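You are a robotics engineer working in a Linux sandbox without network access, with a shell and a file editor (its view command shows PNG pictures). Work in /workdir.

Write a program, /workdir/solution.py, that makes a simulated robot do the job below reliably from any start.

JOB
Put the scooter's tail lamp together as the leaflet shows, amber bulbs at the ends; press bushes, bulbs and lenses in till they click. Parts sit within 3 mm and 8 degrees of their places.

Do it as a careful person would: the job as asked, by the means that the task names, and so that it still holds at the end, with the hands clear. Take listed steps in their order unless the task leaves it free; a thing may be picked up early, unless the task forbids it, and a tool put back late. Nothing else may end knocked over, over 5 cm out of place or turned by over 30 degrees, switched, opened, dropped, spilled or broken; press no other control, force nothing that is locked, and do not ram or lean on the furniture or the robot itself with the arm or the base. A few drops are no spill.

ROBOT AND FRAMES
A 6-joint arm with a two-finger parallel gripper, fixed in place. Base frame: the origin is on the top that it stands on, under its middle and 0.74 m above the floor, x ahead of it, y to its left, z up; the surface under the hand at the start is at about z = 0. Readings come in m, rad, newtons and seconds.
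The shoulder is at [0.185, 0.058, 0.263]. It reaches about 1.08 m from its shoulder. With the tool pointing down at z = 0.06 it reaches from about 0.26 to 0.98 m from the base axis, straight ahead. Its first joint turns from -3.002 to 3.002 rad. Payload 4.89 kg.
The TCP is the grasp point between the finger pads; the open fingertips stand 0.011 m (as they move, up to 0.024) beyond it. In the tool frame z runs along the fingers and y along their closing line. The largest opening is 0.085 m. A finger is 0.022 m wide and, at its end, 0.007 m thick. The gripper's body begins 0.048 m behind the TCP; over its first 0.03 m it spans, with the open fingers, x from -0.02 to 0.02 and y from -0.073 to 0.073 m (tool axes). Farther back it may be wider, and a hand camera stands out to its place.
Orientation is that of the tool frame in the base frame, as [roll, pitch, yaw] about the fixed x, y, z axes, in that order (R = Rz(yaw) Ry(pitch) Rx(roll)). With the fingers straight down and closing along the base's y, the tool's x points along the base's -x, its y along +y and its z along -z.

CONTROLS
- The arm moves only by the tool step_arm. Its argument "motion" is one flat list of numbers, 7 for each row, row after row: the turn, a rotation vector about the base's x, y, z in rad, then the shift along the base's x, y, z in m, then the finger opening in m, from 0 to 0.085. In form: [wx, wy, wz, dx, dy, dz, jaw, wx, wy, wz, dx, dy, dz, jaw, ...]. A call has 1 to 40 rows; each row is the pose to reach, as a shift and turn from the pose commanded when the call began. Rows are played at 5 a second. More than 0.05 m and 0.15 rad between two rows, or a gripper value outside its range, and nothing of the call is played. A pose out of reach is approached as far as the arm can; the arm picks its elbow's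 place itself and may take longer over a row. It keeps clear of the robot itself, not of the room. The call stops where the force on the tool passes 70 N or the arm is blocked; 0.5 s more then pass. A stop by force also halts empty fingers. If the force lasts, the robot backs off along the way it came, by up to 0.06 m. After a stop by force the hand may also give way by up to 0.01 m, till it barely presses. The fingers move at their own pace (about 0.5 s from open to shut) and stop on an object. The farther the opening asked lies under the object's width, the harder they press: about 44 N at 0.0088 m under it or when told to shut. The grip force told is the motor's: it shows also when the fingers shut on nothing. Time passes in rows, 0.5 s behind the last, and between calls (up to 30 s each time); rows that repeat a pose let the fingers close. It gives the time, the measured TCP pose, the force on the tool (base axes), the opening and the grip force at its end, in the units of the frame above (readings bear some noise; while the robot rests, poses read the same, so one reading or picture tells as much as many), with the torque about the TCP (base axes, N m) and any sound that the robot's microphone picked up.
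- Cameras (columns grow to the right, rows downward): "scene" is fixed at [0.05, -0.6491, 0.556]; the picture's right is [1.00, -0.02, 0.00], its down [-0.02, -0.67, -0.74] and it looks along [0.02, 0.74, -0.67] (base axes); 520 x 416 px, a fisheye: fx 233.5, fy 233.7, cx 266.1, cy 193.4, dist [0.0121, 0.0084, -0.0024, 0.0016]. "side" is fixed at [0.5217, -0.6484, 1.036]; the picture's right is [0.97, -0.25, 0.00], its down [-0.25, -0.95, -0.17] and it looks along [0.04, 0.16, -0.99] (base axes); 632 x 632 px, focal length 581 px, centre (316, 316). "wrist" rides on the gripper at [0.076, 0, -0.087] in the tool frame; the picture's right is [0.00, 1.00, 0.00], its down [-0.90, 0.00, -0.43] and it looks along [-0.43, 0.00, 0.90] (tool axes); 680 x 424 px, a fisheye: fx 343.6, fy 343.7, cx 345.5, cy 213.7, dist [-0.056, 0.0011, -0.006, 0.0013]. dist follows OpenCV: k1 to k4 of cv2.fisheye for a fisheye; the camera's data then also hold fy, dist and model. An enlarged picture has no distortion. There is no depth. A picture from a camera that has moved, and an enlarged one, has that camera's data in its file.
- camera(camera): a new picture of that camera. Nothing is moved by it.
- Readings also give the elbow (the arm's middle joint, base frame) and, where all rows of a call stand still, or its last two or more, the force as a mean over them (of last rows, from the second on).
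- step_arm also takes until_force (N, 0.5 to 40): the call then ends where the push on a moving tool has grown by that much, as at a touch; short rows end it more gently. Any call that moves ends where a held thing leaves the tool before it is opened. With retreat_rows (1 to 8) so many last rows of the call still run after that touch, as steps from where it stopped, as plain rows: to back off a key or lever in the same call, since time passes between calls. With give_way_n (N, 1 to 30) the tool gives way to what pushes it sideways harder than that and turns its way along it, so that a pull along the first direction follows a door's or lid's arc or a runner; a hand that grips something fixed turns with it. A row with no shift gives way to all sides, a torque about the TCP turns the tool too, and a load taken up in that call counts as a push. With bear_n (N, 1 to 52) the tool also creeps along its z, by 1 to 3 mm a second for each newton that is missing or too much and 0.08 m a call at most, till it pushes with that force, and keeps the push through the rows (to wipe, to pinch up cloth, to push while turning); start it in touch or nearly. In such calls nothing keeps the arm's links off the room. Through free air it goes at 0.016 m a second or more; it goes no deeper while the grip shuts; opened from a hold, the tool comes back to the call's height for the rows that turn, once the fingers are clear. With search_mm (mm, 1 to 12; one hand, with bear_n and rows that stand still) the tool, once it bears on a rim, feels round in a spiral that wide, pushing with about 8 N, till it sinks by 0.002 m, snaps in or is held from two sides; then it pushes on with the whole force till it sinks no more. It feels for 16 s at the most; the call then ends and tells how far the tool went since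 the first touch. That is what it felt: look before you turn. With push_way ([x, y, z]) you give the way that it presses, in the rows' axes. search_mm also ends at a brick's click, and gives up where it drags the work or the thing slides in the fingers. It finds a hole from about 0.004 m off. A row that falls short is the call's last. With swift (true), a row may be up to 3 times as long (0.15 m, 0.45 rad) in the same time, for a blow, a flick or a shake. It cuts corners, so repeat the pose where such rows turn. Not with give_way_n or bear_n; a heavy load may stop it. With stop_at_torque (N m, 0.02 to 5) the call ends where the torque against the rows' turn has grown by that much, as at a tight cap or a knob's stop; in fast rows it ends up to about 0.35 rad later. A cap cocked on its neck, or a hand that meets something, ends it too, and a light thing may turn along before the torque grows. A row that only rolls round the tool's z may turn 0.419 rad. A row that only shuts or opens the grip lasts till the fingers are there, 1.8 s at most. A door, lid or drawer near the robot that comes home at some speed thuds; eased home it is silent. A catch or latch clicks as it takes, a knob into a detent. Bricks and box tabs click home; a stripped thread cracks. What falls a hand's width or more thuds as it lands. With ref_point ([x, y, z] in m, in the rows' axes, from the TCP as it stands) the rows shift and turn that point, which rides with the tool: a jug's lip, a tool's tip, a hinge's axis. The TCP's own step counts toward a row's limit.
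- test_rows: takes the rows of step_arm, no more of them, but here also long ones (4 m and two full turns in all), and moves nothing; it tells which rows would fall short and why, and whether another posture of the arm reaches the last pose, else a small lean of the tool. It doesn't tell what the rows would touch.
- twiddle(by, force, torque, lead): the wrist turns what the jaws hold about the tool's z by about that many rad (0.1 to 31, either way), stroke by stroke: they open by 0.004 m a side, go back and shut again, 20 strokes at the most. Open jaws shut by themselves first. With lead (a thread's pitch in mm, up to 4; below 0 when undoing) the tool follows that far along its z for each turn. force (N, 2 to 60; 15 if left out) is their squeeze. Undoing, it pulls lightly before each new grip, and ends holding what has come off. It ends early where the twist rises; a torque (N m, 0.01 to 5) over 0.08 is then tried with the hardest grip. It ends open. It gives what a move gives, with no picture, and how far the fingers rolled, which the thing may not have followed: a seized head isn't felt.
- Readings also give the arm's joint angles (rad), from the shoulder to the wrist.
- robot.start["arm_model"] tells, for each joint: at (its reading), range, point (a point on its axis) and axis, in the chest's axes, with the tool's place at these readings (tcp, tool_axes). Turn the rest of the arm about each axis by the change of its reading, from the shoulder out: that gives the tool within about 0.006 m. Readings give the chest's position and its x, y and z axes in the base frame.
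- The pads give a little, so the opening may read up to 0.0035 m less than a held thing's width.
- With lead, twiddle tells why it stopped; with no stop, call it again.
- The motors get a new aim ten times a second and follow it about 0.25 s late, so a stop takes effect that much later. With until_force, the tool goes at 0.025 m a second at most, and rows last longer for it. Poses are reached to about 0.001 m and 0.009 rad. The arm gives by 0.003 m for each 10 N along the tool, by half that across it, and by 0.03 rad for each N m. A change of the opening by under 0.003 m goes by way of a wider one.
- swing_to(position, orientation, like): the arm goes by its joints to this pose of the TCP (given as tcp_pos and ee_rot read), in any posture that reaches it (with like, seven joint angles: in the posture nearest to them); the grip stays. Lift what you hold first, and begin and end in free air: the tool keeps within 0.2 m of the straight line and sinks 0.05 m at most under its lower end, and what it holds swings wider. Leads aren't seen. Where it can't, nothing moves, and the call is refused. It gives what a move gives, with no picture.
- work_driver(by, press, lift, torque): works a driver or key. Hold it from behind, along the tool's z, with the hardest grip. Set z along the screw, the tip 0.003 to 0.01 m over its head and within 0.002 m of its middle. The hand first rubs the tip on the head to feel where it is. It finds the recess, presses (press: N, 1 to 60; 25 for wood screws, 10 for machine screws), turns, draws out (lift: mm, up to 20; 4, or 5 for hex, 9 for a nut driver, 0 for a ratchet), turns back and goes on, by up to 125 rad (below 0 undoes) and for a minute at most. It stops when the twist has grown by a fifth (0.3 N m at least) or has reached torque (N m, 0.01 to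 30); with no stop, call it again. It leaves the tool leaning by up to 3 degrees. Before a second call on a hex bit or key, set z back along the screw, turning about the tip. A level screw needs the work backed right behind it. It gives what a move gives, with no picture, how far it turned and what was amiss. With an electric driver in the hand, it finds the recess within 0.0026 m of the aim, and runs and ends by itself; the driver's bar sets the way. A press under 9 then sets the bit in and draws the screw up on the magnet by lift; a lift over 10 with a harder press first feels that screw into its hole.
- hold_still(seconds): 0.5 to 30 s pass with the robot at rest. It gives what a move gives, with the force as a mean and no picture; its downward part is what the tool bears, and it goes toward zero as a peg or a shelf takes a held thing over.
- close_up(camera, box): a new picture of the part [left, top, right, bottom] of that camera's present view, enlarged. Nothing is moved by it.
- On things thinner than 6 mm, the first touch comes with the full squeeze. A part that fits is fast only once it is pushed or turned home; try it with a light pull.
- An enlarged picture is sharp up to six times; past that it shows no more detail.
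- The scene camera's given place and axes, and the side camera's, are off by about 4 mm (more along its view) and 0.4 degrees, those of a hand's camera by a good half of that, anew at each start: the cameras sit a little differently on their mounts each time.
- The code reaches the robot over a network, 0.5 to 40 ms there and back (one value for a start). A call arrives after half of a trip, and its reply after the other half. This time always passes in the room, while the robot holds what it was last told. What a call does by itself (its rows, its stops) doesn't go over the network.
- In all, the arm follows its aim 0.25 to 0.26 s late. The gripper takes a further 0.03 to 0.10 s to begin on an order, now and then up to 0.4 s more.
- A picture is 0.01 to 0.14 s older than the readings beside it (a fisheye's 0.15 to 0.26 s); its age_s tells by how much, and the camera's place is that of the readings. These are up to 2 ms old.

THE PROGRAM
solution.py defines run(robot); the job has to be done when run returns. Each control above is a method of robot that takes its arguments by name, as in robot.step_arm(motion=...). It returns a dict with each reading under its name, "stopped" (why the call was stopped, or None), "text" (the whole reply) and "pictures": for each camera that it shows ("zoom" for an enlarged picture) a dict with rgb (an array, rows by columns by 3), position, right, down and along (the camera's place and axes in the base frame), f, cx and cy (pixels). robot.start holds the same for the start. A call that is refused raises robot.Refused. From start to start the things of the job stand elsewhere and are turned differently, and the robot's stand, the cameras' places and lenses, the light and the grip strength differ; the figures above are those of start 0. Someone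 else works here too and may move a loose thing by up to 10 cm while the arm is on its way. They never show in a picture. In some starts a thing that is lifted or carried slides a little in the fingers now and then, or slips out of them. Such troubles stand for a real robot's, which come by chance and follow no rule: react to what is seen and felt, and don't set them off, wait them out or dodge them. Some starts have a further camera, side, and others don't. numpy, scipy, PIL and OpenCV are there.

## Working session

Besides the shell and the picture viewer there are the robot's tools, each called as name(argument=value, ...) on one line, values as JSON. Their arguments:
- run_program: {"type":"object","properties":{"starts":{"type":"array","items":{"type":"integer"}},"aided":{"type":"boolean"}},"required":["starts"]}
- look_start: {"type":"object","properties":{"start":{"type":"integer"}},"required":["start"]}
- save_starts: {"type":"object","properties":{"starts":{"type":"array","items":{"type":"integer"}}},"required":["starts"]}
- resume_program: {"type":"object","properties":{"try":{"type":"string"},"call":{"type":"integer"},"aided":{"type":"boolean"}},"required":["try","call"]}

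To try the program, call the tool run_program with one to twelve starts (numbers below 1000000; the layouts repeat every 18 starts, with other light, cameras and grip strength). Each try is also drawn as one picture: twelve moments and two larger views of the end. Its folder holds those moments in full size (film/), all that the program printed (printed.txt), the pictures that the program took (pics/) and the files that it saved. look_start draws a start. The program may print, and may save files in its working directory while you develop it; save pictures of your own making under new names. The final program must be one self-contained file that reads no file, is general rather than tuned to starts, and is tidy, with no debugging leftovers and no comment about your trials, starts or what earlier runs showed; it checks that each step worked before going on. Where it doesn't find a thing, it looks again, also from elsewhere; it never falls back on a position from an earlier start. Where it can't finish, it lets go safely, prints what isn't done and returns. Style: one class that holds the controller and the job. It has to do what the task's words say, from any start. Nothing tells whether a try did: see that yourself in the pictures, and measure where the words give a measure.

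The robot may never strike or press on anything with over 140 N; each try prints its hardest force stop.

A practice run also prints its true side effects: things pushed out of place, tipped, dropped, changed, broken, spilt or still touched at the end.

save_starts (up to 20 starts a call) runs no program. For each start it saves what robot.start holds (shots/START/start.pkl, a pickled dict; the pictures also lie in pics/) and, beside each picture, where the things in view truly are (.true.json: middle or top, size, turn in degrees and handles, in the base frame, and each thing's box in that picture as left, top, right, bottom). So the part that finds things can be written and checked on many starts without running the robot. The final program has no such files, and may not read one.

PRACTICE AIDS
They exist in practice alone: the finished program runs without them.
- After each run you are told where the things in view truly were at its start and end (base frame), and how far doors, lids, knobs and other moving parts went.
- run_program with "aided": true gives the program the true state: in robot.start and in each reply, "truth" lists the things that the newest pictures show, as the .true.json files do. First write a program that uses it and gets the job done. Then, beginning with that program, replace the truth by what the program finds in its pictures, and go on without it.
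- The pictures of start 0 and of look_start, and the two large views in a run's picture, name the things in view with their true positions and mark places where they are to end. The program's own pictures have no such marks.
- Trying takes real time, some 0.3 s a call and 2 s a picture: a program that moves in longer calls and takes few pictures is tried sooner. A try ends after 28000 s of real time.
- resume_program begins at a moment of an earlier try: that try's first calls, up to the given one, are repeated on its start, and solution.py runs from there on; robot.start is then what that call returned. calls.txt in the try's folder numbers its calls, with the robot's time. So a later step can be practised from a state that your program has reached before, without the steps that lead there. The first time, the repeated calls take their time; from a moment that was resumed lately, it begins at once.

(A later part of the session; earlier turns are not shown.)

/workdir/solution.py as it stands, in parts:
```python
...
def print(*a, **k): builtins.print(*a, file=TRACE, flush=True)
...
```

```bash
cd /workdir; for r in 025_start3 028_start37 032_start57 032_start60 032_start64 036_start67 038_start78 038_start84; do echo "### $r"; grep -B6 -A1 "slipped out" runs/$r/trace.txt | grep -E "grasp \[|grip|inhand|left the|slipped|search|lowered|examined|seat" | cut -c1-150; done; echo; echo SLIDES; for d in runs/02[78]_* runs/03[268]_*; do [ -f $d/trace.txt ] && awk -v d=${d##*/} '/^==/{k=$2" "$3} /inhand/{print d, k, $0}' $d/trace.txt; done | python3 -c "
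import sys,re
n=0
for l in sys.stdin:
    p=l.split('|'); s0=float(p[1].split()[0]); s1=float(p[2].split()[0]); n+=1
    if s1>s0+.21 and s1>.6: print(l.split('inhand')[0].strip(), s0, p[2].strip())
print(n)"
```

```text
### 025_start3
   examined [39, 40] [187.8  59.2   9. ] z [0. 0. 1.] [0.98 0.96]  err [-0.2  0.   0. ] tilt 0
  grasp [0.188 0.059 0.034 1.309 0.    0.   ] 0.03 0.0097 0.0
   pregrasp [41] [187.8  59.1   9. ] z [0. 0. 1.] [0.94] moved [ 0.1 -0.1 -0. ] err [-0.2 -0.1  0. ] tilt 0
  grip [-0.3 -0.3 -0.1] 0.0171 35.7 held [-0.3 -0.3 25. ]
     [158 s]  stopped in row 11: the held thing left the tool; the command 0.0101
blue bush: it slipped out of the fingers; trying again
   seat [42, 43] [60.7 47.7 27. ] z [-0.09  0.    1.  ] [0.23 0.04] moved [-1.3  0.7  3. ] err [-41.7  -3.7  12. ] tilt 90
### 028_start37
   examined [55, 56] [-262.3  -11.7   12. ] z [0. 0. 1.] [0.99 0.97]  
  grasp [-0.262 -0.012  0.041  0.041  0.     0.   ] 0.06 0.001 1.77
   pregrasp [57] [-262.4  -11.5   12. ] z [0. 0. 1.] [0.91] moved [-0.1  0.2  0. ] 
  grip [-0.2 -1.  -1.1] 0.0474 18.7 held [-0.1  0.9 27.6]
     [338 s]  stopped in row 8: the held thing left the tool; the commande 0.0424
long reflector: it slipped out of the fingers; trying again
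   examined [59, 60] [-264.   -11.9   12.1] z [ 0. -0.  1.] [0.99 0.96]  
  grasp [-0.264 -0.012  0.041  0.033  0.     0.   ] 0.06 0.0011 1.73
   pregrasp [61] [-264.1  -11.9   12.1] z [ 0. -0.  1.] [0.93] moved [-0.1  0.1  0. ] 
  grip [-0.  -0.5  1.1] 0.0466 18.5 held [-0.1  0.7 29.8]
   inhand 62 | 0.67 [-0.4 -0.  -0. ] [-0. -0.  0.] | 0.92 [-0.1 -0.1 -1.3] [-0.1 -0.3  0.1] 
     [364 s]  stopped in row 2: the held thing left the tool; the commande 0.0452
  lowered to [ 1.4  0.1 19.6] [-0.2, 0.4, 1.4]
long reflector: it slipped out of the fingers; trying again
   seat [63, 64] [ 4.2  0.5 39.5] z [ 0.01 -0.    1.  ] [0.52 0.57] moved [4.2 0.5 7.5] 
### 032_start57
   examined [37, 38] [-214.     7.4   12.1] z [ 0. -0.  1.] [0.99 0.98]  
  grasp [-0.214  0.007  0.041  4.481  0.     0.   ] 0.06 0.008 0.02
   pregrasp [39] [-214.1    7.2   12.1] z [ 0. -0.  1.] [0.96] moved [-0.1 -0.3 -0. ] 
  grip [-0.1  0.   0.2] 0.042 0.0 held [ 0.2  0.  28.9]
square reflector: it slipped out of the fingers; trying again
   examined [40, 41] [-281.9 -161.4   12.1] z [ 0. -0.  1.] [0.98 0.97]  
### 032_start60
   examined [39, 40] [182.4 -78.   12.1] z [ 0. -0.  1.] [1.   0.99]  
  grasp [ 0.182 -0.078  0.041  4.712  0.     0.   ] 0.06 0.0191 0.0
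   pregrasp [41] [182.5 -78.4  12.1] z [ 0. -0.  1.] [0.98] moved [ 0.1 -0.4  0. ] 
  grip [-0.3  0.2  0.1] 0.0469 16.5 held [-0.2  0.3 28.8]
     [240 s]  stopped in row 3: the held thing left the tool; the commande 0.0423
square reflector: it slipped out of the fingers; trying again
   examined [42, 43] [-134.2 -210.7   12.1] z [ 0. -0.  1.] [0.99 0.99]  
### 032_start64
   examined [53, 54] [-344.5  175.2   12.1] z [0. 0. 1.] [0.99 0.98]  
  grasp [-0.344  0.175  0.041  1.006  0.     0.   ] 0.06 0.0191 0.05
   pregrasp [55] [-344.6  175.5   12.1] z [0. 0. 1.] [0.99] moved [-0.1  0.3 -0. ] 
  grip [-0.  -0.9  0.8] 0.0467 11.9 held [-0.8  0.4 29.5]
   inhand 56 | 0.85 [-0.6 -0.1 -0. ] [ 0. -0. -0.] | 0.95 [-0.3 -0.4 -0.4] [ 0.   0.  -0.1] 
  lowered to [ 0.5  0.5 14. ] [-0.9, 0.4, 0.0]
square reflector: it slipped out of the fingers; trying again
   seat [57, 58] [81.  -0.  32.1] z [0.01 0.   1.  ] [0.99 1.  ] moved [ 0.  -0.   0.1] 
### 036_start67
   examined [57, 58] [-190.   -74.6   12.1] z [ 0. -0.  1.] [0.99 0.99]  
  grasp [-0.19  -0.075  0.041  0.933  0.     0.   ] 0.06 0.0191 0.12
   pregrasp [59] [-189.7  -74.2   12.1] z [ 0. -0.  1.] [0.94] moved [0.3 0.4 0. ] 
  grip [-0.   0.  -0.1] 0.0467 10.1 held [ 0.   0.1 28.6]
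     [323 s]  stopped in row 7: the held thing left the tool; the commande 0.0417
long reflector: it slipped out of the fingers; trying again
   examined [61, 62] [-188.2  -72.4   12. ] z [0. 0. 1.] [0.98 0.97]  
### 038_start78
   examined [75, 76] [-170.1   94.6   10.7] z [ 0. -0.  1.] [1.   0.97]  
  grasp [-0.17   0.095  0.026  6.237  0.     0.   ] 0.072 0.03
   pregrasp [77] [-170.3   94.7   10.7] z [0. 0. 1.] [0.97] moved [-0.2  0.2 -0. ] 
  grip [ 0.3 -0.7  0.3] 0.0591 7.9 held [ 0.3  0.  15.2]
     [481 s]  stopped in row 9: the held thing left the tool; the commande 0.0548
square seal: it slipped out of the fingers; trying again
   examined [78, 79] [-269.5  109.    10.5] z [0. 0. 1.] [1.   0.97]  
### 038_start84
   examined [27, 28] [90.1 96.7  9. ] z [-0. -0.  1.] [0.98 0.93]  
  grasp [0.09  0.097 0.034 2.618 0.    0.   ] 0.03 0.0
   pregrasp [29] [90.  96.7  9. ] z [-0. -0.  1.] [0.93] moved [-0.1  0.  -0. ] 
  grip [-0.1  0.4 -0.9] 0.0171 24.3 held [ 0.3  0.  24.2]
     [115 s]  stopped in row 13: the held thing left the tool; the command 0.0083
blue bush: it slipped out of the fingers; trying again
   seat [30, 31] [-60.9  48.1  27. ] z [0.06 0.06 1.  ] [0.25 0.05] moved [1.1 1.1 3. ] 

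SLIDES
027_start35 red lens 0.4 0.94 [0.6 0.2 4.9] [0.  0.2 0. ]
027_start39 clear bulb 0.42 0.67 [-0.4 -0.5 -0. ] [-0.1  0.9  0. ]
027_start41 clear bulb 0.6 0.88 [ 0.6 -0.5 -0.4] [-0.1  2.5 -0. ]
027_start41 amber lens 0.31 0.85 [0.5 0.  5.1] [0.  2.2 0. ]
027_start41 amber lens 0.66 0.90 [-0.5  0.   0.1] [-0.  -1.2  0.1]
027_start43 square seal 0.62 0.88 [ 1.3 -0.2 -0.8] [ 0.  -0.8 -0. ]
027_start47 blue bush 0.62 0.93 [-0.7 -0.2 -2.8] [0.  0.5 0. ]
027_start47 blue bush 0.67 0.89 [-0.8 -0.  -2.2] [-0.  -5.8 -0. ]
027_start52 clear bulb 0.41 0.83 [ 0.2 -0.1 -2.8] [-0.  3.  0.]
028_start30 amber lens 0.66 0.89 [-0.5  0.3  0.3] [ 0.   2.8 -0. ]
028_start36 amber lens 0.64 0.90 [ 0.4 -0.4 -0.2] [ 0.   1.8 -0.1]
028_start37 blue bush 0.62 0.90 [-1.5 -0.4  1.8] [-0.  -5.3  0. ]
028_start37 long reflector 0.67 0.92 [-0.1 -0.1 -1.3] [-0.1 -0.3  0.1]
032_start57 red lens 0.65 0.91 [-0.2  0.3  1.4] [0.  2.1 0.2]
032_start58 long seal 0.57 0.85 [ 0.8 -0.6  0.3] [ 0.1  0.  -0.2]
032_start60 amber lens 0.34 0.85 [-0.5  0.3  4. ] [0.  2.7 0.1]
032_start60 amber lens 0.58 0.83 [-1.9  0.2  1.9] [ 0.  -0.6 -0. ]
032_start60 red lens 0.6 0.81 [0.  0.2 2.2] [-0.  -0.5 -0.1]
032_start62 amber lens 0.61 0.83 [-0.7  0.2  0.9] [-0.1  1.2  0.1]
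032_start62 amber lens 0.5 0.88 [-0.1  0.1  5.7] [-0.   1.2 -0. ]
032_start62 red lens 0.55 0.78 [-1.6 -0.   1.7] [-0.   0.1 -0. ]
032_start64 blue bush 0.68 0.90 [-2.6 -0.4  2.3] [-0.  -4.2  0. ]
032_start64 amber lens 0.68 0.92 [-0.7 -0.4 -0.1] [ 0.1  1.7 -0.1]
032_start64 red lens 0.53 0.77 [-0.1 -0.6  0.3] [-0.  -0.5 -0.2]
036_start70 amber lens 0.67 0.90 [ 0.2 -0.   0.6] [0.  1.9 0. ]
036_start71 amber lens 0.62 0.89 [-0.8  0.3  1. ] [-0.   0.3  0.1]
036_start72 amber lens 0.57 0.84 [ 0.1 -0.2  1. ] [-0.   1.1 -0.1]
038_start78 blue bush 0.55 0.89 [-1.   0.6  0.8] [ 0.  -4.1 -0. ]
038_start79 red lens 0.38 0.92 [0.3 0.1 5.3] [ 0.   0.9 -0.1]
038_start82 amber lens 0.72 0.93 [-0.6 -0.1  0.3] [0.  1.8 0. ]
038_start84 long seal 0.55 0.89 [-1.2  0.2  0.9] [-0.1 -0.6  0.1]
038_start86 amber lens 0.16 0.90 [-0.2 -0.1  8.4] [-0.1  3.6  0. ]
739
```

```bash
cd /workdir && wc -l src/*.py && cat dev/build.sh && cat src/00_head.py src/10_geometry.py src/15_kinds.py
```

```text
   24 src/00_head.py
  134 src/10_geometry.py
  189 src/15_kinds.py
   68 src/20_camera.py
   98 src/30_lamp.py
  295 src/40_parts.py
   93 src/50_bench.py
  802 src/60_job.py
 1703 total
#!/bin/bash
# dev/build.sh final | debug [extra file]
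cd /workdir
if [ "$1" = final ]; then cat src/*.py | grep -v '#D$' > solution.py
else
  cat src/*.py dev/debug.py $2 > tmp/full.py
  # debug output goes to a file, so that the tool's reply stays short
  sed -e 's/^import itertools$/import itertools, builtins\nTRACE = open("trace.txt", "w")\ndef print(*a, **k): builtins.print(*a, file=TRACE, flush=True)/' -e "s/file=__import__('sys').stdout/file=TRACE/" tmp/full.py > solution.py
fi
python3 -c "import ast;ast.parse(open('solution.py').read())"; wc -l solution.py
"""Puts a scooter's tail lamp together: bushes, reflectors, bulbs, seals and lenses, in the leaflet's order.

All looking is done with the wrist camera. Once the lamp is found, everything is reckoned in the lamp's
frame: the origin is on the bench under its middle, x runs along it and y points to its lugs.
Lengths are in metres, angles in radians, forces in newtons.
"""
import itertools
from contextlib import suppress
from types import SimpleNamespace as Record

import cv2
import numpy as np
from scipy.optimize import least_squares
from scipy.spatial.transform import Rotation

# The housing, in the lamp's frame.
SOCKETS, SOCKET_TOP, SOCKET_BORE, SOCKET_WIDTH = (-0.081, -0.02, 0.02, 0.081), 0.034, 0.0092, 0.0147
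LUGS, LUG_Y, LUG_TOP = (-0.062, 0.062), 0.047, 0.023
COLLAR_TOP = 0.04

# The fingers' largest opening.
WIDEST = 0.085


# ---------------------------------------------------------------- geometry

UP = np.array([0.0, 0.0, 1.0])
DOWNWARD = np.diag([-1.0, 1.0, -1.0])


def wrap(angle, period=2 * np.pi):
    return (angle + period / 2) % period - period / 2


def norm(vectors):
    return np.linalg.norm(vectors, axis=-1)


def unit(vectors):
    return vectors / (norm(vectors)[..., None] + 1e-12)


def apart(first, second):
    """The distance between points or poses as seen from above."""
    return norm(first[..., :2] - second[..., :2])


def changed(record, **fields):
    return Record(**{**vars(record), **fields})


def about_z(angle):
    c, s = np.cos(angle), np.sin(angle)
    return np.array([[c, -s, 0.0], [s, c, 0.0], [0.0, 0.0, 1.0]])


def about_y(angle):
    c, s = np.cos(angle), np.sin(angle)
    return np.array([[c, 0.0, s], [0.0, 1.0, 0.0], [-s, 0.0, c]])


def turn(rotvec):
    return Rotation.from_rotvec(rotvec).as_matrix()


def turn_between(first, second):
    return Rotation.from_matrix(second @ first.T).as_rotvec()


def tool_axes(poses):
    """A pose is x, y, z, heading, lean and roll. The camera faces the heading; a lean tips the fingers that way too."""
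    matrices = Rotation.from_euler("ZYX", np.reshape(poses, (-1, 6))[:, 3:] * [1, -1, 1]).as_matrix() @ DOWNWARD
    return matrices.reshape(*np.shape(poses)[:-1], 3, 3)


def pose_of(position, axes):
    x, y, z = (axes @ DOWNWARD).T
    return np.r_[position, np.arctan2(x[1], x[0]), np.arcsin(x[2].clip(-1, 1)), np.arctan2(y[2], z[2])]


def in_tool_frames(poses, points):
    """Where points that ride with the tool are at each of several poses."""
    return points @ tool_axes(poses).transpose(0, 2, 1) + poses[:, None, :3]


def shifted(poses, shift):
    return poses + np.r_[shift, 0, 0, 0]


def raised(poses, height):
    return shifted(poses, UP * height)


def drawn_back(pose, height):
    """The pose taken up by a height, square to the fingers' closing line."""
    across = tool_axes(pose)[:, 1]
    way = UP - across[2] * across
    return shifted(pose, way * height / way[2])


def poses_over(places, height, headings, lean=0.0):
    """Poses at one height and lean over several places."""
    return np.column_stack(np.broadcast_arrays(places[:, 0], places[:, 1], height, headings, lean, 0.0))


def steps(start, end, length, angle=0.135):
    """Poses along a straight move, the start left out."""
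    way = end - start
    count = int(np.ceil(max(norm(way[:3]) / length, norm(way[3:]) / angle, 1)))
    return start + way * np.arange(1, count + 1)[:, None] / count


def steps_through(bends, length, angle):
    return np.vstack([steps(start, end, length, angle) for start, end in zip(bends, bends[1:])])


def ranked(options, costs, usable):
    """The usable options, cheapest first."""
    return options[usable][np.argsort(costs[usable])]


def ring(radius, z, count=32):
    angles = np.arange(count) * 2 * np.pi / count
    return np.stack([radius * np.cos(angles), radius * np.sin(angles), np.full(count, z)], -1)


def corners(length, width, z):
    return np.array([[x * length / 2, y * width / 2, z] for x, y in ((1, 1), (-1, 1), (-1, -1), (1, -1))])


def along_edges(points):
    """The points of a loop, with more put between them."""
    return np.concatenate([points + (np.roll(points, 1, 0) - points) * share for share in (0, 0.25, 0.5, 0.75)])


def fingertip(opening):
    """How far the fingertips stand beyond the TCP; they swing on parallel links."""
    return np.sqrt(0.0575 ** 2 - (opening / 2 - 0.0057) ** 2) - 0.033


def finger_points(opening):
    """Points on the outside of the finger at +y, in the tool frame."""
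    sections = ((0.0, 0.011, 0.0075), (0.008, 0.011, 0.0075), (0.016, 0.011, 0.009), (0.026, 0.011, 0.012),
                (0.036, 0.0135, 0.016), (0.045, 0.0195, 0.031), (0.057, 0.0195, 0.033))
    return np.array([[x * half, opening / 2 + y * thick, fingertip(opening) - back]
                     for back, half, thick in sections for x in (-1, -0.33, 0.33, 1) for y in (0, 1)])


def hand_balls(opening):
    """The fingers and the rest of the hand as balls (x, y, z, radius) in the tool frame."""
    balls = [(x, side * y, z, 0) for x, y, z in finger_points(opening) for side in (-1, 1)]
    balls += [(0, 0, z, 0.045) for z in np.arange(-0.095, -0.2, -0.025)] + [(0, 0, -0.242, 0.066)]
    balls += [(x, y, z, 0.012) for x in (-0.008, 0.008) for y in (-0.063, 0.063) for z in (-0.055, -0.072, -0.088)]
    balls += [(-0.054, y, z, 0.008) for y in (-0.017, 0, 0.017) for z in (-0.082, -0.1, -0.12)]
    balls += [(x, y, z, 0.009) for y in (-0.011, 0.011) for x, z in ((0.075, -0.084), (0.095, -0.094), (0.086, -0.115))]
    return np.array(balls)


# ---------------------------------------------------------------- the parts
# A part is a kind with a position (the middle of its foot) and axes. A kind's pieces are convex clouds of
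# points as the camera sees them; with a `line` (a half width) it shows as a bright rim instead of a patch.

def lathe(*profile):
    return np.concatenate([ring(radius, z, 24) for radius, z in profile])


def bush():
    head = lathe((0.009, 0.0086), (0.009, 0.0172), (0.0085, 0.0177))
    return Record(name="blue bush", family="bush", look="blue", size=(0.017, 0.017, 0.018), line=None,
                  pieces=[head, lathe((0.0049, 0), (0.0049, 0.0086))], seats=[(x, LUG_Y, 0.015) for x in LUGS])


def reflector(name, length, places):
    return Record(name=name, family="reflector", look="pale", size=(length, 0.047, 0.024), line=0.0008,
                  pieces=[corners(length - 0.0013, 0.0457, 0.024)], seats=[(x, 0, 0.02) for x in places])


def bulb(name, look, radius, places):
    profile = ((0.6, 0.0125), (0.89, 0.018), (0.99, 0.0215), (1, 0.024), (0.96, 0.0275), (0.78, 0.031), (0.36, 0.0335))
    glass = lathe(*[(radius * share, z) for share, z in profile])
    return Record(name=name, family="bulb", look=look, size=(0.017, 0.017, 0.033), line=None,
                  pieces=[glass, lathe((0.0045, 0), (0.0045, 0.012))], seats=[(x, 0, 0.0235) for x in places])


def seal(name, length, places):
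    return Record(name=name, family="seal", look="pale", size=(length, 0.059, 0.003), line=0.0015,
                  pieces=[corners(length - 0.0028, 0.0562, 0.0033)], seats=[(x, 0, 0.034) for x in places])


def lens(name, look, length, places):
    sections = [corners(length - inset - a, 0.058 - inset - b, z) for a, b in ((0, 0.003), (0.003, 0))
                for inset, z in ((0.0006, 0), (0.0006, 0.0242), (0.0028, 0.027))]
    return Record(name=name, family="lens", look=look, size=(length, 0.058, 0.027), line=None,
                  pieces=[np.concatenate(sections)], seats=[(x, 0, 0.037) for x in places])


# The kinds, in the order in which they go in.
ENDS = (SOCKETS[0], SOCKETS[-1])
KINDS = [bush(),
         reflector("square reflector", 0.047, ENDS), reflector("long reflector", 0.083, [0]),
         bulb("amber bulb", "amber", 0.0085, ENDS), bulb("clear bulb", "pale", 0.0087, SOCKETS[1:3]),
         seal("square seal", 0.059, ENDS), seal("long seal", 0.095, [0]),
         lens("amber lens", "amber", 0.058, ENDS), lens("red lens", "red", 0.094, [0])]


# For each family: the height on the part that the pads take, how far the tips reach past that, how far the fingers
# are told to close under its width, the heights of its foot while it is looked at over its seat and on first
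# touching that, the push, and whether it clicks.
HANDLING = {
    "bush": Record(height=0.013, depth=0.0033, squeeze=0.008, hover=0.035, rim=LUG_TOP, push=10, clicks=True),
    "reflector": Record(height=0.022, depth=0.003, squeeze=0.005, hover=0.056, rim=SOCKET_TOP, push=8, clicks=False),
    "bulb": Record(height=0.023, depth=0.005, squeeze=0.005, hover=0.056, rim=SOCKET_TOP, push=8, clicks=True),
    "seal": Record(height=0.0015, depth=0.0045, squeeze=0.004, hover=0.07, rim=COLLAR_TOP, push=6, clicks=False),
    "lens": Record(height=0.016, depth=0.006, squeeze=0.008, hover=0.07, rim=COLLAR_TOP, push=12, clicks=True),
}

# How far from upright a round part lies once it has fallen over.
LYING = {"bush": (np.pi / 2, 1.08), "bulb": (1.39, 1.55)}
# The leans of the hand that are tried where it cannot grip from straight above.
LEANS = [0] + [sign * lean for lean in (0.2, 0.35, 0.5, 0.62, 0.7, 0.785, 0.9) for sign in (1, -1)]


def is_round(kind):
    return kind.family in ("bush", "bulb")


def is_square(kind):
    return kind.size[0] == kind.size[1]


def is_upright(part):
    return part.axes[2, 2] > 0.97


def placed(part, points):
    return points @ part.axes.T + part.position


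def middle_of(part):
    return placed(part, UP * part.kind.size[2] / 2)


def moved(part, change):
    """The part shifted by change[:3] and turned about its middle by change[3:]."""
    spin, middle = turn(change[3:]), middle_of(part)
    return changed(part, position=middle + change[:3] + spin @ (part.position - middle), axes=spin @ part.axes)


def body_of(part):
    """Points that enclose a part."""
    length, width, height = part.kind.size
    if is_round(part.kind):
        return placed(part, np.concatenate(part.kind.pieces).clip(None, height))
    return placed(part, np.concatenate([corners(length, width, 0), corners(length, width, height)]))


def bottom_of(part):
    return body_of(part)[:, 2].min()


def top_of(part):
    return body_of(part)[:, 2].max()


def is_on_bench(part):
    return bottom_of(part) < 0.003


def is_on_rest(part):
    return part.kind.family == "seal" and is_upright(part) and 0.004 < part.position[2] < 0.016


def is_over_lamp(point):
    return abs(point[0]) < 0.113 and abs(point[1]) < 0.031


def is_home(part, ideal):
    askew = turn_between(ideal.axes, part.axes)
    askew[2] = 0 if is_round(part.kind) else wrap(askew[2], np.pi / 2 if is_square(part.kind) else np.pi)
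    most_off, most_askew = (0.0028, 0.08) if part.kind.family == "seal" else (0.0021, 0.045)
    return norm(middle_of(part) - middle_of(ideal)) < most_off and norm(askew) < most_askew


def seen_from(pose, part):
    """A part's place in the tool frame."""
    axes = tool_axes(pose)
    return Record(kind=part.kind, position=(part.position - pose[:3]) @ axes, axes=axes.T @ part.axes)


def carried_at(pose, held):
    """Where a part that is given in the tool frame is with the tool at a pose."""
    axes = tool_axes(pose)
    return Record(kind=held.kind, position=pose[:3] + axes @ held.position, axes=axes @ held.axes)


def squared_up(held):
    """The same part in the tool frame, with its y along the fingers' closing line as far as its symmetry allows."""
    z = held.axes[:, 2]
    ways = [np.array([0, 1, 0]) - z[1] * z] if is_round(held.kind) else [*held.axes.T[:2], *-held.axes.T[:2]]
    y = unit(max(ways, key=lambda way: way[1]))
    return Record(kind=held.kind, position=held.position, axes=np.stack([np.cross(y, z), y, z], -1))


def ways_across(part, plain):
    """The ways to set the fingers' closing line across a part, as (heading, roll, skew, cost).
    The skew is the part of the roll that does not follow the part's own slope; plain ways have no roll."""
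    if is_round(part.kind) and abs(part.axes[2, 2]) >= 0.97:
        return [(heading, 0, 0, 0) for heading in np.arange(24) * np.pi / 12]
    if is_round(part.kind):
        bearing = np.arctan2(part.axes[1, 2], part.axes[0, 2])
        return [(bearing + end + off, 0, 0, 8 * abs(off)) for end in (0, np.pi) for off in (0, 0.3, -0.3, 0.6, -0.6)]
    lines = part.axes.T[:2] if is_square(part.kind) and not is_on_rest(part) else part.axes.T[1:2]
    return [(np.arctan2(-x, y), 0 if plain else np.arctan2(z, np.hypot(x, y)) + skew, skew, 20 * abs(skew))
            for x, y, z in (*lines, *-lines) for skew in ([0] if plain else [0, 0.1, -0.1])]


def pinched(part):
    """Where a part that is given in the tool frame ends up once the pads have centred it and squared its sides."""
    height, z = HANDLING[part.kind.family].height, part.axes[:, 2]
    contact = placed(part, UP * height) * [1, 0, 1]
    z = z if part.kind.family == "bulb" else unit(z * [1, 0, 1])
    y = unit([0, 1, 0] - z[1] * z)
    return Record(kind=part.kind, position=contact - z * height, axes=np.stack([np.cross(y, z), y, z], -1))


def pose_holding(held, position, heading, tilt=0.0):
    """The tool's pose that has a held part's foot at a position, tilted toward the heading."""
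    axes = about_z(heading) @ about_y(tilt) @ held.axes.T
    return pose_of(position - axes @ held.position, axes)


def resting_pose(held):
    """The cost of setting a held part down, and the tool's pose for doing so at the origin. The part is stood
    upright if the hand allows; else a round one is laid on its side, or tipped far enough to fall there."""
    lying = LYING.get(held.kind.family, ())[:1]
    balls = hand_balls(held.kind.size[1])
    options = []
    for tilt in [0] + [sign * (angle + more) for angle in lying for more in (0, 0.3) for sign in (1, -1)]:
        pose = pose_holding(held, np.zeros(3), 0.0, tilt)
        pose[2] -= bottom_of(carried_at(pose, held))
        drop = max(0.0008 - (in_tool_frames(pose[None], balls[:, :3])[0, :, 2] - balls[:, 3]).min(), 0)
        harmless = 0.012 if held.kind.family == "seal" else 0.006 if tilt else 0.0005
        if drop <= harmless and abs(wrap(pose[3])) < 1 and abs(pose[4]) < 1:
            options.append((3 * abs(tilt) + 500 * drop + abs(pose[4]), raised(pose, drop)))
    return min(options, key=lambda option: option[0], default=(np.inf, None))
```

```bash
cd /workdir && sed -n 1,430p src/60_job.py
```

```text
# ---------------------------------------------------------------- the controller and the job

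class Setback(Exception):
    """A step went wrong in a way that calls for a new look and another attempt."""


class Lost(Setback):
    """Something was not found although it was looked for everywhere."""


class Hemmed(Setback):
    """No clear way leads from where the hand is."""


class LampAssembler:
    """Drives the arm, keeps track of the bench and the parts, and does the job."""

    # The camera's distance for measuring a part and for searching.
    NEAR, FAR = 0.19, 0.31

    def __init__(self, robot):
        self.robot = robot
        self.origin, self.frame, self.mount_error = np.zeros(3), np.eye(3), np.zeros(6)
        self.jaw, self.held, self.clicks = WIDEST, None, 0
        self.loose, self.seated, self.failed_grasps = [], [], []
        self.last_seen, self.dropped_at = None, None
        self.tint, self.signs, self.bench, self.layers = None, None, None, None
        self.read(robot.start)

        model = robot.start["arm_model"]
        points, axes = np.array(model["point"]), np.array(model["axis"])
        links = [norm(np.cross(points[j] - points[i], axes[i])) for i, j in ((1, 3), (3, 4))]
        self.arm = Record(shoulder=robot.start["chest position"] + points[0], stretch=sum(links),
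                          offset=(points[6] - points[0]) @ axes[1], wrist=abs((points[6] - points[5]) @ axes[5]),
                          hand=abs((model["tcp"] - points[5]) @ axes[6]))
        view = self.view_of(robot.start, "wrist")
        self.camera = Record(position=(view.position - view.tcp) @ view.tool, axes=view.axes @ view.tool, f=view.f,
                             centre=view.centre, dist=view.dist, size=np.array(view.rgb.shape[1::-1]))

    # ------------------------------------------------------------ the arm

    def read(self, reply):
        self.reply = reply
        axes = self.frame.T @ Rotation.from_euler("xyz", reply["ee_rot"]).as_matrix()
        self.pose = pose_of((reply["tcp_pos"] - self.origin) @ self.frame, axes)

    def shoulder(self):
        return (self.arm.shoulder - self.origin) @ self.frame

    def posture(self, poses, spare=1.0):
        """For tool poses: whether the arm reaches them with some to spare, its first and last joint, and its wrist."""
        arm, axes, shoulder = self.arm, tool_axes(poses), self.shoulder()
        centre = poses[..., :3] - arm.hand * axes[..., 2] - shoulder
        radius = np.hypot(centre[..., 0], centre[..., 1])
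        first = np.arctan2(centre[..., 1], centre[..., 0]) - np.arcsin(np.minimum(arm.offset / radius, 1))
        across = np.stack([-np.sin(first), np.cos(first), np.zeros_like(first)], -1)
        link = unit(np.cross(axes[..., 2], across))
        wrist = centre - arm.wrist * link - arm.offset * across
        last = np.arctan2((np.cross(axes[..., 0], link) * axes[..., 2]).sum(-1), -(link * axes[..., 0]).sum(-1))
        span = norm(wrist)
        reached = (radius > 0.24 + 0.01 * spare) & (abs(last) < 3 - 0.1 * spare)
        reached &= (span > 0.154 + 0.004 * spare) & (span < arm.stretch - 0.003 - 0.003 * spare)
        return Record(reached=reached, first=first, last=last, wrist=wrist + shoulder)

    def room(self, poses, opening, held=None, spare=1.0):
        """The least gap that the hand, the wrist and a held part have at each pose; -1 where it is out of reach."""
        balls = hand_balls(opening)
        if held:
            points = along_edges(body_of(held)[::5 if is_round(held.kind) else 1])
            balls = np.concatenate([balls, np.pad(points, ((0, 0), (0, 1)))])
        posture = self.posture(poses, spare)
        gaps = np.full(len(poses), -1.0)
        if posture.reached.any():
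            poses, wrist = poses[posture.reached], posture.wrist[posture.reached]
            hand = clearance(self.layers, in_tool_frames(poses, balls[:, :3])) - balls[:, 3]
            gaps[posture.reached] = np.minimum(hand.min(1), clearance(self.layers[:-1], wrist[None])[0] - 0.085)
        return gaps

    def wrist_turn(self, poses):
        return abs(self.posture(poses).last - self.reply["joint angles"][-1])

    def unwound(self, goal):
        """The goal with its heading counted the way round that the last joint can turn."""
        here, there = self.posture(self.pose), self.posture(goal)
        expected = wrap(there.first - here.first) - (there.last - self.reply["joint angles"][-1])
        return np.r_[goal[:3], self.pose[3] + expected + wrap(goal[3] - self.pose[3] - expected), goal[4:]]

    def motion_to(self, poses):
        """The rows that lead through poses; their turns count on past half a revolution."""
        axes, spin, rows = tool_axes(self.pose), np.zeros(3), []
        for pose in poses:
            short = turn_between(axes, tool_axes(pose))
            spin = min(short, short - 2 * np.pi * unit(short), key=lambda way: norm(way - spin))
            rows += [*self.frame @ spin, *self.frame @ (pose - self.pose)[:3], self.jaw]
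        return [float(value) for value in rows]

    def play(self, poses, **options):
        """Moves through poses and counts the clicks that are heard. Gives the reason if the move was stopped."""
        for first in range(0, len(poses), 20):
            if first and norm((poses[first - 1] - self.pose)[:3]) > 0.008:
                return "the arm fell short"
            self.read(self.robot.step_arm(motion=self.motion_to(poses[first:first + 20]), **options))
            self.debug_move(options)  #D
            heard = self.reply.get("heard", "")
            self.clicks += heard.count("snap") - heard.count("pop")
            if self.reply["stopped"]:
                return self.reply["stopped"]
        return None

    def stay(self, rows, **options):
        return self.play([self.pose] * rows, **options)

    def line(self, goal, length=0.04, **options):
        goal = np.r_[goal[:3], self.pose[3] + wrap(goal[3] - self.pose[3]), goal[4:]]
        return self.play(np.vstack([steps(self.pose, goal, length), goal]), **options)

    def settle(self, goal, within=0.0006):
        for _ in range(3):
            if apart(goal, self.pose) > within or abs(goal[2] - self.pose[2]) > 1.5 * within:
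                self.line(goal, 0.01)

    def rise(self, height):
        goal = raised(self.pose, height)
        for _ in range(2):
            if not self.line(goal, 0.008):
                break

    def set_jaw(self, opening):
        self.jaw = float(np.clip(opening, 0, WIDEST))
        self.stay(3)

    def route(self, goal, opening, above):
        """The bends of the lowest clear way to a goal: up, across (toward the lamp first, if need be) and down."""
        ends = np.array([self.pose, self.unwound(goal)])
        balls = hand_balls(opening)
        beside_walls = sample(self.layers[-1], cells_of(in_tool_frames(ends, balls[:, :3]))) - balls[:, 3]
        needed = np.clip(beside_walls.min() - 0.002, -0.003, 0.005)
        for ceiling, inward in ((0.13, 0), (0.2, 0.1), (0.34, 0), (0.34, 0.1), (0.34, 0.25)):
            for height in np.arange(0.03, ceiling, 0.01):
                high = ends.copy()
                high[:, 2] = np.maximum(ends[:, 2] + [0, above], height)
                inner = high.copy()
                way = [0, -0.06] - high[:, :2]
                inner[:, :2] += unit(way) * np.minimum(norm(way), inward)[:, None]
                bends = [ends[0], high[0], inner[0], inner[1], high[1], ends[1]]
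                poses = steps_through(bends[1:-1], 0.012, 0.1)
                if (self.posture(poses, 0).reached.all()
                        and self.room(raised(poses, -0.007), opening, self.held, 0).min() > needed):
                    tested = self.robot.test_rows(motion=self.motion_to(steps_through(bends, 0.1, 0.3)[-40:]))
                    if "fall short" not in tested["text"]:
                        return bends
                    print("   falls short", goal.round(2), ceiling, inward, self.posture(np.array(bends)).last.round(2), tested["text"][:260])  #D
                    break
        return None

    def first_way(self, goals, opening, above=0.0):
        """Of goals in order of preference, the number of the first that a way leads to, and that way."""
        left = np.arange(len(goals))
        for _ in range(10):
            if len(left):
                bends = self.route(goals[left[0]], opening, above)
                if bends:
                    return left[0], bends
                left = left[norm(wrap(goals[left] - goals[left[0]]) * [8, 8, 8, 1, 2, 2]) > 0.35]
        raise Hemmed("there is no clear way")

    def back_off(self):
        """Takes the hand up and in over the lamp's front, where it is free to turn."""
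        self.rise(max(0.2 - self.pose[2], 0))
        self.line(np.r_[0, -0.1, self.pose[2:]], 0.02)
        self.play(steps(self.pose, self.unwound(np.r_[self.pose[:3], 0, 0, 0]), 0.02))

    def travel(self, goals, opening=None):
        """Goes to the first of some poses that a way leads to; the fingers take a new opening once they have risen."""
        goals, opening = np.reshape(goals, (-1, 6)), self.jaw if opening is None else opening
        number, bends = self.first_way(goals, opening)
        if opening != self.jaw:
            self.play(steps(bends[0], bends[1], 0.008))
            self.set_jaw(opening)
            bends = bends[1:]
        legs = [np.vstack([steps(a, b, 0.04 if apart(a, b) > 0.001 else 0.02), b])
                for a, b in zip(bends, bends[1:]) if norm(b - a) > 0.001]
        stopped = self.play(np.vstack(legs + [bends[-1]]))
        self.mind_grip()
        if stopped or norm((self.pose - bends[-1])[:3]) > 0.012:
            raise Setback("a move ended early")
        return goals[number]

    # ------------------------------------------------------------ looking

    def view_of(self, reply, name):
        picture = reply["pictures"][name]
        u, _, vt = np.linalg.svd(np.array([picture["right"], picture["down"], picture["along"]]))
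        view = Record(rgb=picture["rgb"].astype(np.float32), position=(picture["position"] - self.origin) @ self.frame,
                      axes=u @ vt @ self.frame, f=np.array([picture["f"], picture.get("fy", picture["f"])]),
                      centre=np.array([picture["cx"], picture["cy"]]), dist=picture.get("dist"),
                      tcp=self.pose[:3], tool=tool_axes(self.pose), opening=self.reply["opening"])
        self.debug_picture(reply, name, view)  #D
        return remounted(view, self.mount_error)

    def zoom(self, target, width):
        """An enlarged picture of about `width` around a point."""
        camera = self.camera
        local = (target - self.pose[:3]) @ tool_axes(self.pose)
        half = min(camera.f[0] * np.arctan(width / 2 / norm(local - camera.position)), camera.size.min() / 2)
        middle = np.clip(project(camera, local), half, camera.size - half)
        box = np.r_[middle - half, middle + half].tolist()
        view = self.view_of(self.robot.close_up(camera="wrist", box=box), "zoom")
        return view if self.tint is None else with_tones(view, self.tint)

    def viewpoints(self, target, distance, headings, pitches):
        """Poses whose camera looks at a target from a distance, its view pitched up from straight down."""
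        camera = self.camera
        squint = np.arctan2(-camera.axes[2, 0], camera.axes[2, 2])
        poses = np.array([[0, 0, 0, heading, pitch - squint, 0] for heading in headings for pitch in pitches])
        poses[:, :3] = target - tool_axes(poses) @ (camera.position + distance * camera.axes[2])
        return poses

    def look_at(self, target, distance, width, others=()):
        """A picture of a place from as nearly above as there is room for, and from well aside of other views."""
        headings, pitches, stretches = np.arange(24) * np.pi / 12, (0, 0.2, 0.45, 0.6, 0.8, 1.0), (1, 1.25, 1.6)
        poses = np.concatenate([self.viewpoints(target, distance * more, headings, pitches) for more in stretches])
        along = tool_axes(poses) @ self.camera.axes[2]
        cost = np.arccos(-along[:, 2].clip(-1, 1)) + 0.15 * self.wrist_turn(poses)
        cost += 2 * np.repeat(np.arange(len(stretches)), len(headings) * len(pitches))
        for other in others:
            cost += 8 * np.maximum(0.45 - np.arccos((along @ other.axes[2]).clip(-1, 1)), 0)
        self.travel(ranked(poses, cost, self.room(raised(poses, -0.008), WIDEST) > 0.008), WIDEST)
        view = self.zoom(target, width)
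        self.signs += bench_signs(view)
        return view

    def pairs_of_views(self, target, width):
        """A close picture of a place from above, paired in turn with pictures from different sides."""
        views = [self.look_at(target, self.NEAR, width)]
        for _ in range(3):
            views.append(self.look_at(target, self.NEAR, width, views))
            yield [views[0], views[-1]]

    def rechart(self, without=None):
        """Brings the heights up to date with what is known, leaving out the part that is being taken."""
        parts = self.loose + self.seated
        self.bench = chart(self.signs, parts)
        heights = self.bench.heights
        if without and without.kind.family == "bush" and without.position[2] > 0.003:
            heights = np.where(self.bench.wood, np.minimum(heights, REST_TOP), heights)
        self.layers = distance_layers(with_parts(heights, [part for part in parts if part is not without]))

    # ------------------------------------------------------------ the lamp

    def swing(self, goal):
        self.play(np.vstack([steps(self.pose, self.unwound(goal), 0.04), goal, goal]))

    def over(self, target, distance, pitch):
        """The pose that looks down at a target from the robot's side."""
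        return self.viewpoints(target, distance, [np.arctan2(*(target - self.arm.shoulder)[1::-1])], [pitch])[0]

    def scan(self):
        """Swings over the bench, high up, till a look from above bears out what seems to be the lamp.
        Gives its middle and yaw, and the wide pictures."""
        def glance(goal, target):
            self.swing(goal)
            views.append(self.view_of(self.robot.camera(camera="wrist"), "wrist"))
            found = lamp_candidates(self.zoom(target, 0.65), target[:2] - 0.45, target[:2] + 0.45, 0.001)
            return [(middle, yaw) for _, middle, yaw in found if norm(middle - foot) < 0.9][:1]

        foot, views = self.arm.shoulder * [1, 1, 0], []
        headings = np.arange(-1.05, 1.1, 0.35) * (1 if self.pose[1] < foot[1] else -1)
        self.line(raised(self.pose, 0.36 - self.pose[2]))
        for distance in (0.72, 0.52, 0.9):
            for heading in headings:
                way = about_z(heading)[:, 0]
                lookout = np.r_[foot + 0.42 * way + 0.36 * UP, heading, distance - 0.62, 0]
                for place, _ in glance(lookout, foot + distance * way):
                    for middle, yaw in glance(self.over(place, 0.47, 0.25), place):
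                        if norm(middle - place) < 0.07:
                            return middle, yaw, views
            headings = headings[::-1]
        raise Setback("the lamp was not found")

    def take_frame(self, middle, yaw, views):
        """Reckons from the lamp's frame from now on, and charts the bench anew from the views."""
        turned = about_z(yaw)
        self.origin, self.frame = self.origin + self.frame @ middle, self.frame @ turned
        self.read(self.reply)
        for view in views:
            view.position, view.tcp = (view.position - middle) @ turned, (view.tcp - middle) @ turned
            view.axes, view.tool = view.axes @ turned, turned.T @ view.tool
        self.signs = sum(bench_signs(with_tones(view, self.tint)).astype(np.uint16) for view in views)
        self.rechart()

    def find_lamp(self):
        """Finds the lamp, then measures its place and the camera's mounting error from several sides."""
        middle, yaw, wide = self.scan()
        self.tint = bench_tint(wide[-1], middle)
        self.swing(self.over(middle + UP * SOCKET_TOP, 0.34, 0.3))
        close = [self.zoom(middle + UP * SOCKET_TOP, 0.3)]
        found = lamp_candidates(close[0], middle[:2] - 0.15, middle[:2] + 0.15, 0.0005)
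        middle, yaw = found[0][1:] if found else (middle, yaw)
        self.take_frame(middle, facing_lugs(close[0], middle, yaw), wide + close)
        sides = ((1.57, 0.44, 0.19), (0.8, 0.8, 0.24), (0, 0.44, 0.22), (-1.57, 0.44, 0.19), (-2.3, 0.3, 0.22))
        for aside in (0, 0.4, -0.4):
            for heading, pitch, distance in sides:
                poses = self.viewpoints(UP * SOCKET_TOP, distance, heading + aside + np.array([0, 0.3, -0.3]), [pitch])
                with suppress(Setback):
                    self.travel(poses[self.room(poses, WIDEST) > 0.012])
                    close.append(self.zoom(UP * SOCKET_TOP, 0.2))
            middle, yaw, error, misfit = calibrate(close, np.zeros(3), 0.0)
            print("LAMP", (self.origin + self.frame @ middle).round(4), np.degrees(yaw + np.arctan2(self.frame[1, 0], self.frame[0, 0])).round(2), (error * 1e3).round(1), round(misfit, 2), len(close))  #D
            if len(close) >= 5 and misfit < 1:
                self.mount_error = error
                self.take_frame(middle, yaw, [remounted(view, error) for view in wide + close])
                return
        raise Setback("the lamp could not be measured")

    # ------------------------------------------------------------ knowing where the parts are

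    def wanted(self):
        return [kind for kind in KINDS if sum(part.kind is kind for part in self.seated) < len(kind.seats)]

    def forget(self, part):
        self.loose = [other for other in self.loose if other is not part]

    def believe(self, part):
        """Takes a part into the list of loose ones, unless a better match lies in its way."""
        def overlaps(other):
            reach = 0.4 * sum(max(thing.kind.size[1], 0.022) for thing in (part, other))
            return apart(middle_of(part), middle_of(other)) < reach

        rivals = [other for other in self.loose if overlaps(other)]
        if all(other.score < part.score for other in rivals):
            self.loose = [other for other in self.loose if not overlaps(other)] + [part]

    def notice(self, view, around, radius):
        """Takes note of the wanted parts that a view shows on the bench."""
        for kind in self.wanted():
            for part, *_ in spot_parts(view, kind, around, radius):
                middle = middle_of(part)
                on_bench = sample(self.bench.bench.astype(np.float32), cells_of(middle)[None, None])[0, 0] > 0.5
                likely = part.score > (0.78 if kind.line else 0.5)
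                if on_bench and likely and not is_over_lamp(middle) and not is_among(part, self.seated):
                    self.believe(part)

    def search(self, around, radius, kind=None, distance=FAR):
        """Looks over the bench within `radius` of a place: all of it, or till a part of the given kind shows."""
        open_cells = (apart(GRID, around) < radius) & (abs(apart(GRID, self.shoulder()) - 0.66) < 0.46)
        known = [id(part) for part in self.loose]
        for _ in range(16):
            self.rechart()
            open_cells &= self.bench.in_front
            left = cv2.blur((open_cells & (self.bench.bench | self.bench.unseen)).astype(np.float32), (100, 100))
            if left.max() < 0.03 or any(part.kind is kind and id(part) not in known for part in self.loose):
                break
            worth = np.where(open_cells, left * (1 - 0.7 * apart(GRID, self.pose)), -1)
            target = GRID.reshape(-1, 3)[worth.argmax()].astype(float)
            open_cells &= norm(GRID - target) > 0.06
            try:
                view = self.look_at(target, distance, 0.45)
            except Setback:
                continue
            self.rechart()
            self.notice(view, target, 0.17)
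            in_sight = sample(view.sight, project(view, GRID + UP * 0.012), 0.0) > 0.5
            open_cells &= ~(shaped(in_sight, cv2.MORPH_ERODE, 0.036) & (abs(GRID - target).max(-1) < 0.17))
        self.rechart()

    def examine(self, kind, around, radius):
        """Looks closely at a place from several sides. Gives the loose part of a kind that lies there, or None."""
        for views in self.pairs_of_views(around, kind.size[0] + 2 * radius + 0.03):
            part = locate(kind, views, around, radius, self.seated)
            self.debug_part("examined", part, views)  #D
            if part:
                part = along_rest(views[0], part) if is_on_rest(part) else part
                part.score += 1
                self.believe(part)
                return part
        return None

    def examine_known(self, kind, near=None):
        """Examines the loose parts of a kind one by one, the likeliest first, and searches around any that is gone."""
        def promise(part):
            return min(part.score, 0.8) + 0.3 * part.axes[2, 2] - norm(middle_of(part) - self.pose[:3])

        def is_open(part):
            return (part.kind is kind and sum(norm(middle_of(part) - place) < 0.015 for place in empty) < 2
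                    and (near is None or apart(middle_of(part), near) < 0.15))

        empty = []
        while len(empty) < 6 and any(map(is_open, self.loose)):
            self.rechart()
            guess = max(filter(is_open, self.loose), key=promise)
            self.forget(guess)
            yield self.examine(kind, middle_of(guess), 0.025)
            empty.append(middle_of(guess))
            self.search(empty[-1], 0.15, kind)

    def looks_for(self, kind):
        """Looks ever more widely for a part of a kind, first for one that has just gone astray.
        Yields what each close look finds."""
        self.rechart()
        last = self.last_seen
        if last is not None and all(apart(middle_of(part), last) > 0.01 for part in self.loose):
            yield self.examine(kind, np.r_[last[:2], WOOD_TOP], 0.06)
            if abs(last[0]) < 0.15 and 0.02 < abs(last[1]) < 0.09:
                yield self.examine(kind, np.r_[last[0], 0, SOCKET_TOP], 0.06)
            self.search(last, 0.15, kind)
            yield from self.examine_known(kind, last)
        yield from self.examine_known(kind)
        self.search(np.zeros(3), 0.45, kind)
        yield from self.examine_known(kind)
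        places = [] if self.dropped_at is None else ring(0.07, WOOD_TOP, 5) + self.dropped_at * [1, 1, 0]
        for place in [*places, *(np.array([x, 0, SOCKET_TOP]) for x in (ENDS[0], 0, ENDS[1]))]:
            with suppress(Hemmed):
                yield self.examine(kind, place, 0.06)
        self.search(np.zeros(3), 0.6, kind, 0.26)
        yield from self.examine_known(kind)

    def find(self, kind):
        """A loose part of a kind with its exact pose."""
        part = next(filter(None, self.looks_for(kind)), None)
        if part is None:
            raise Lost(f"no {kind.name} was found")
        return part

    # ------------------------------------------------------------ taking hold

    def grasps(self, part, leans):
        """The ways to grip a part with the given leans that leave room for the hand, best first."""
        handling, width = HANDLING[part.kind.family], part.kind.size[1]
        contact = placed(part, UP * (handling.height + 0.002 * min(part.axes[2, 2], 0)))
```

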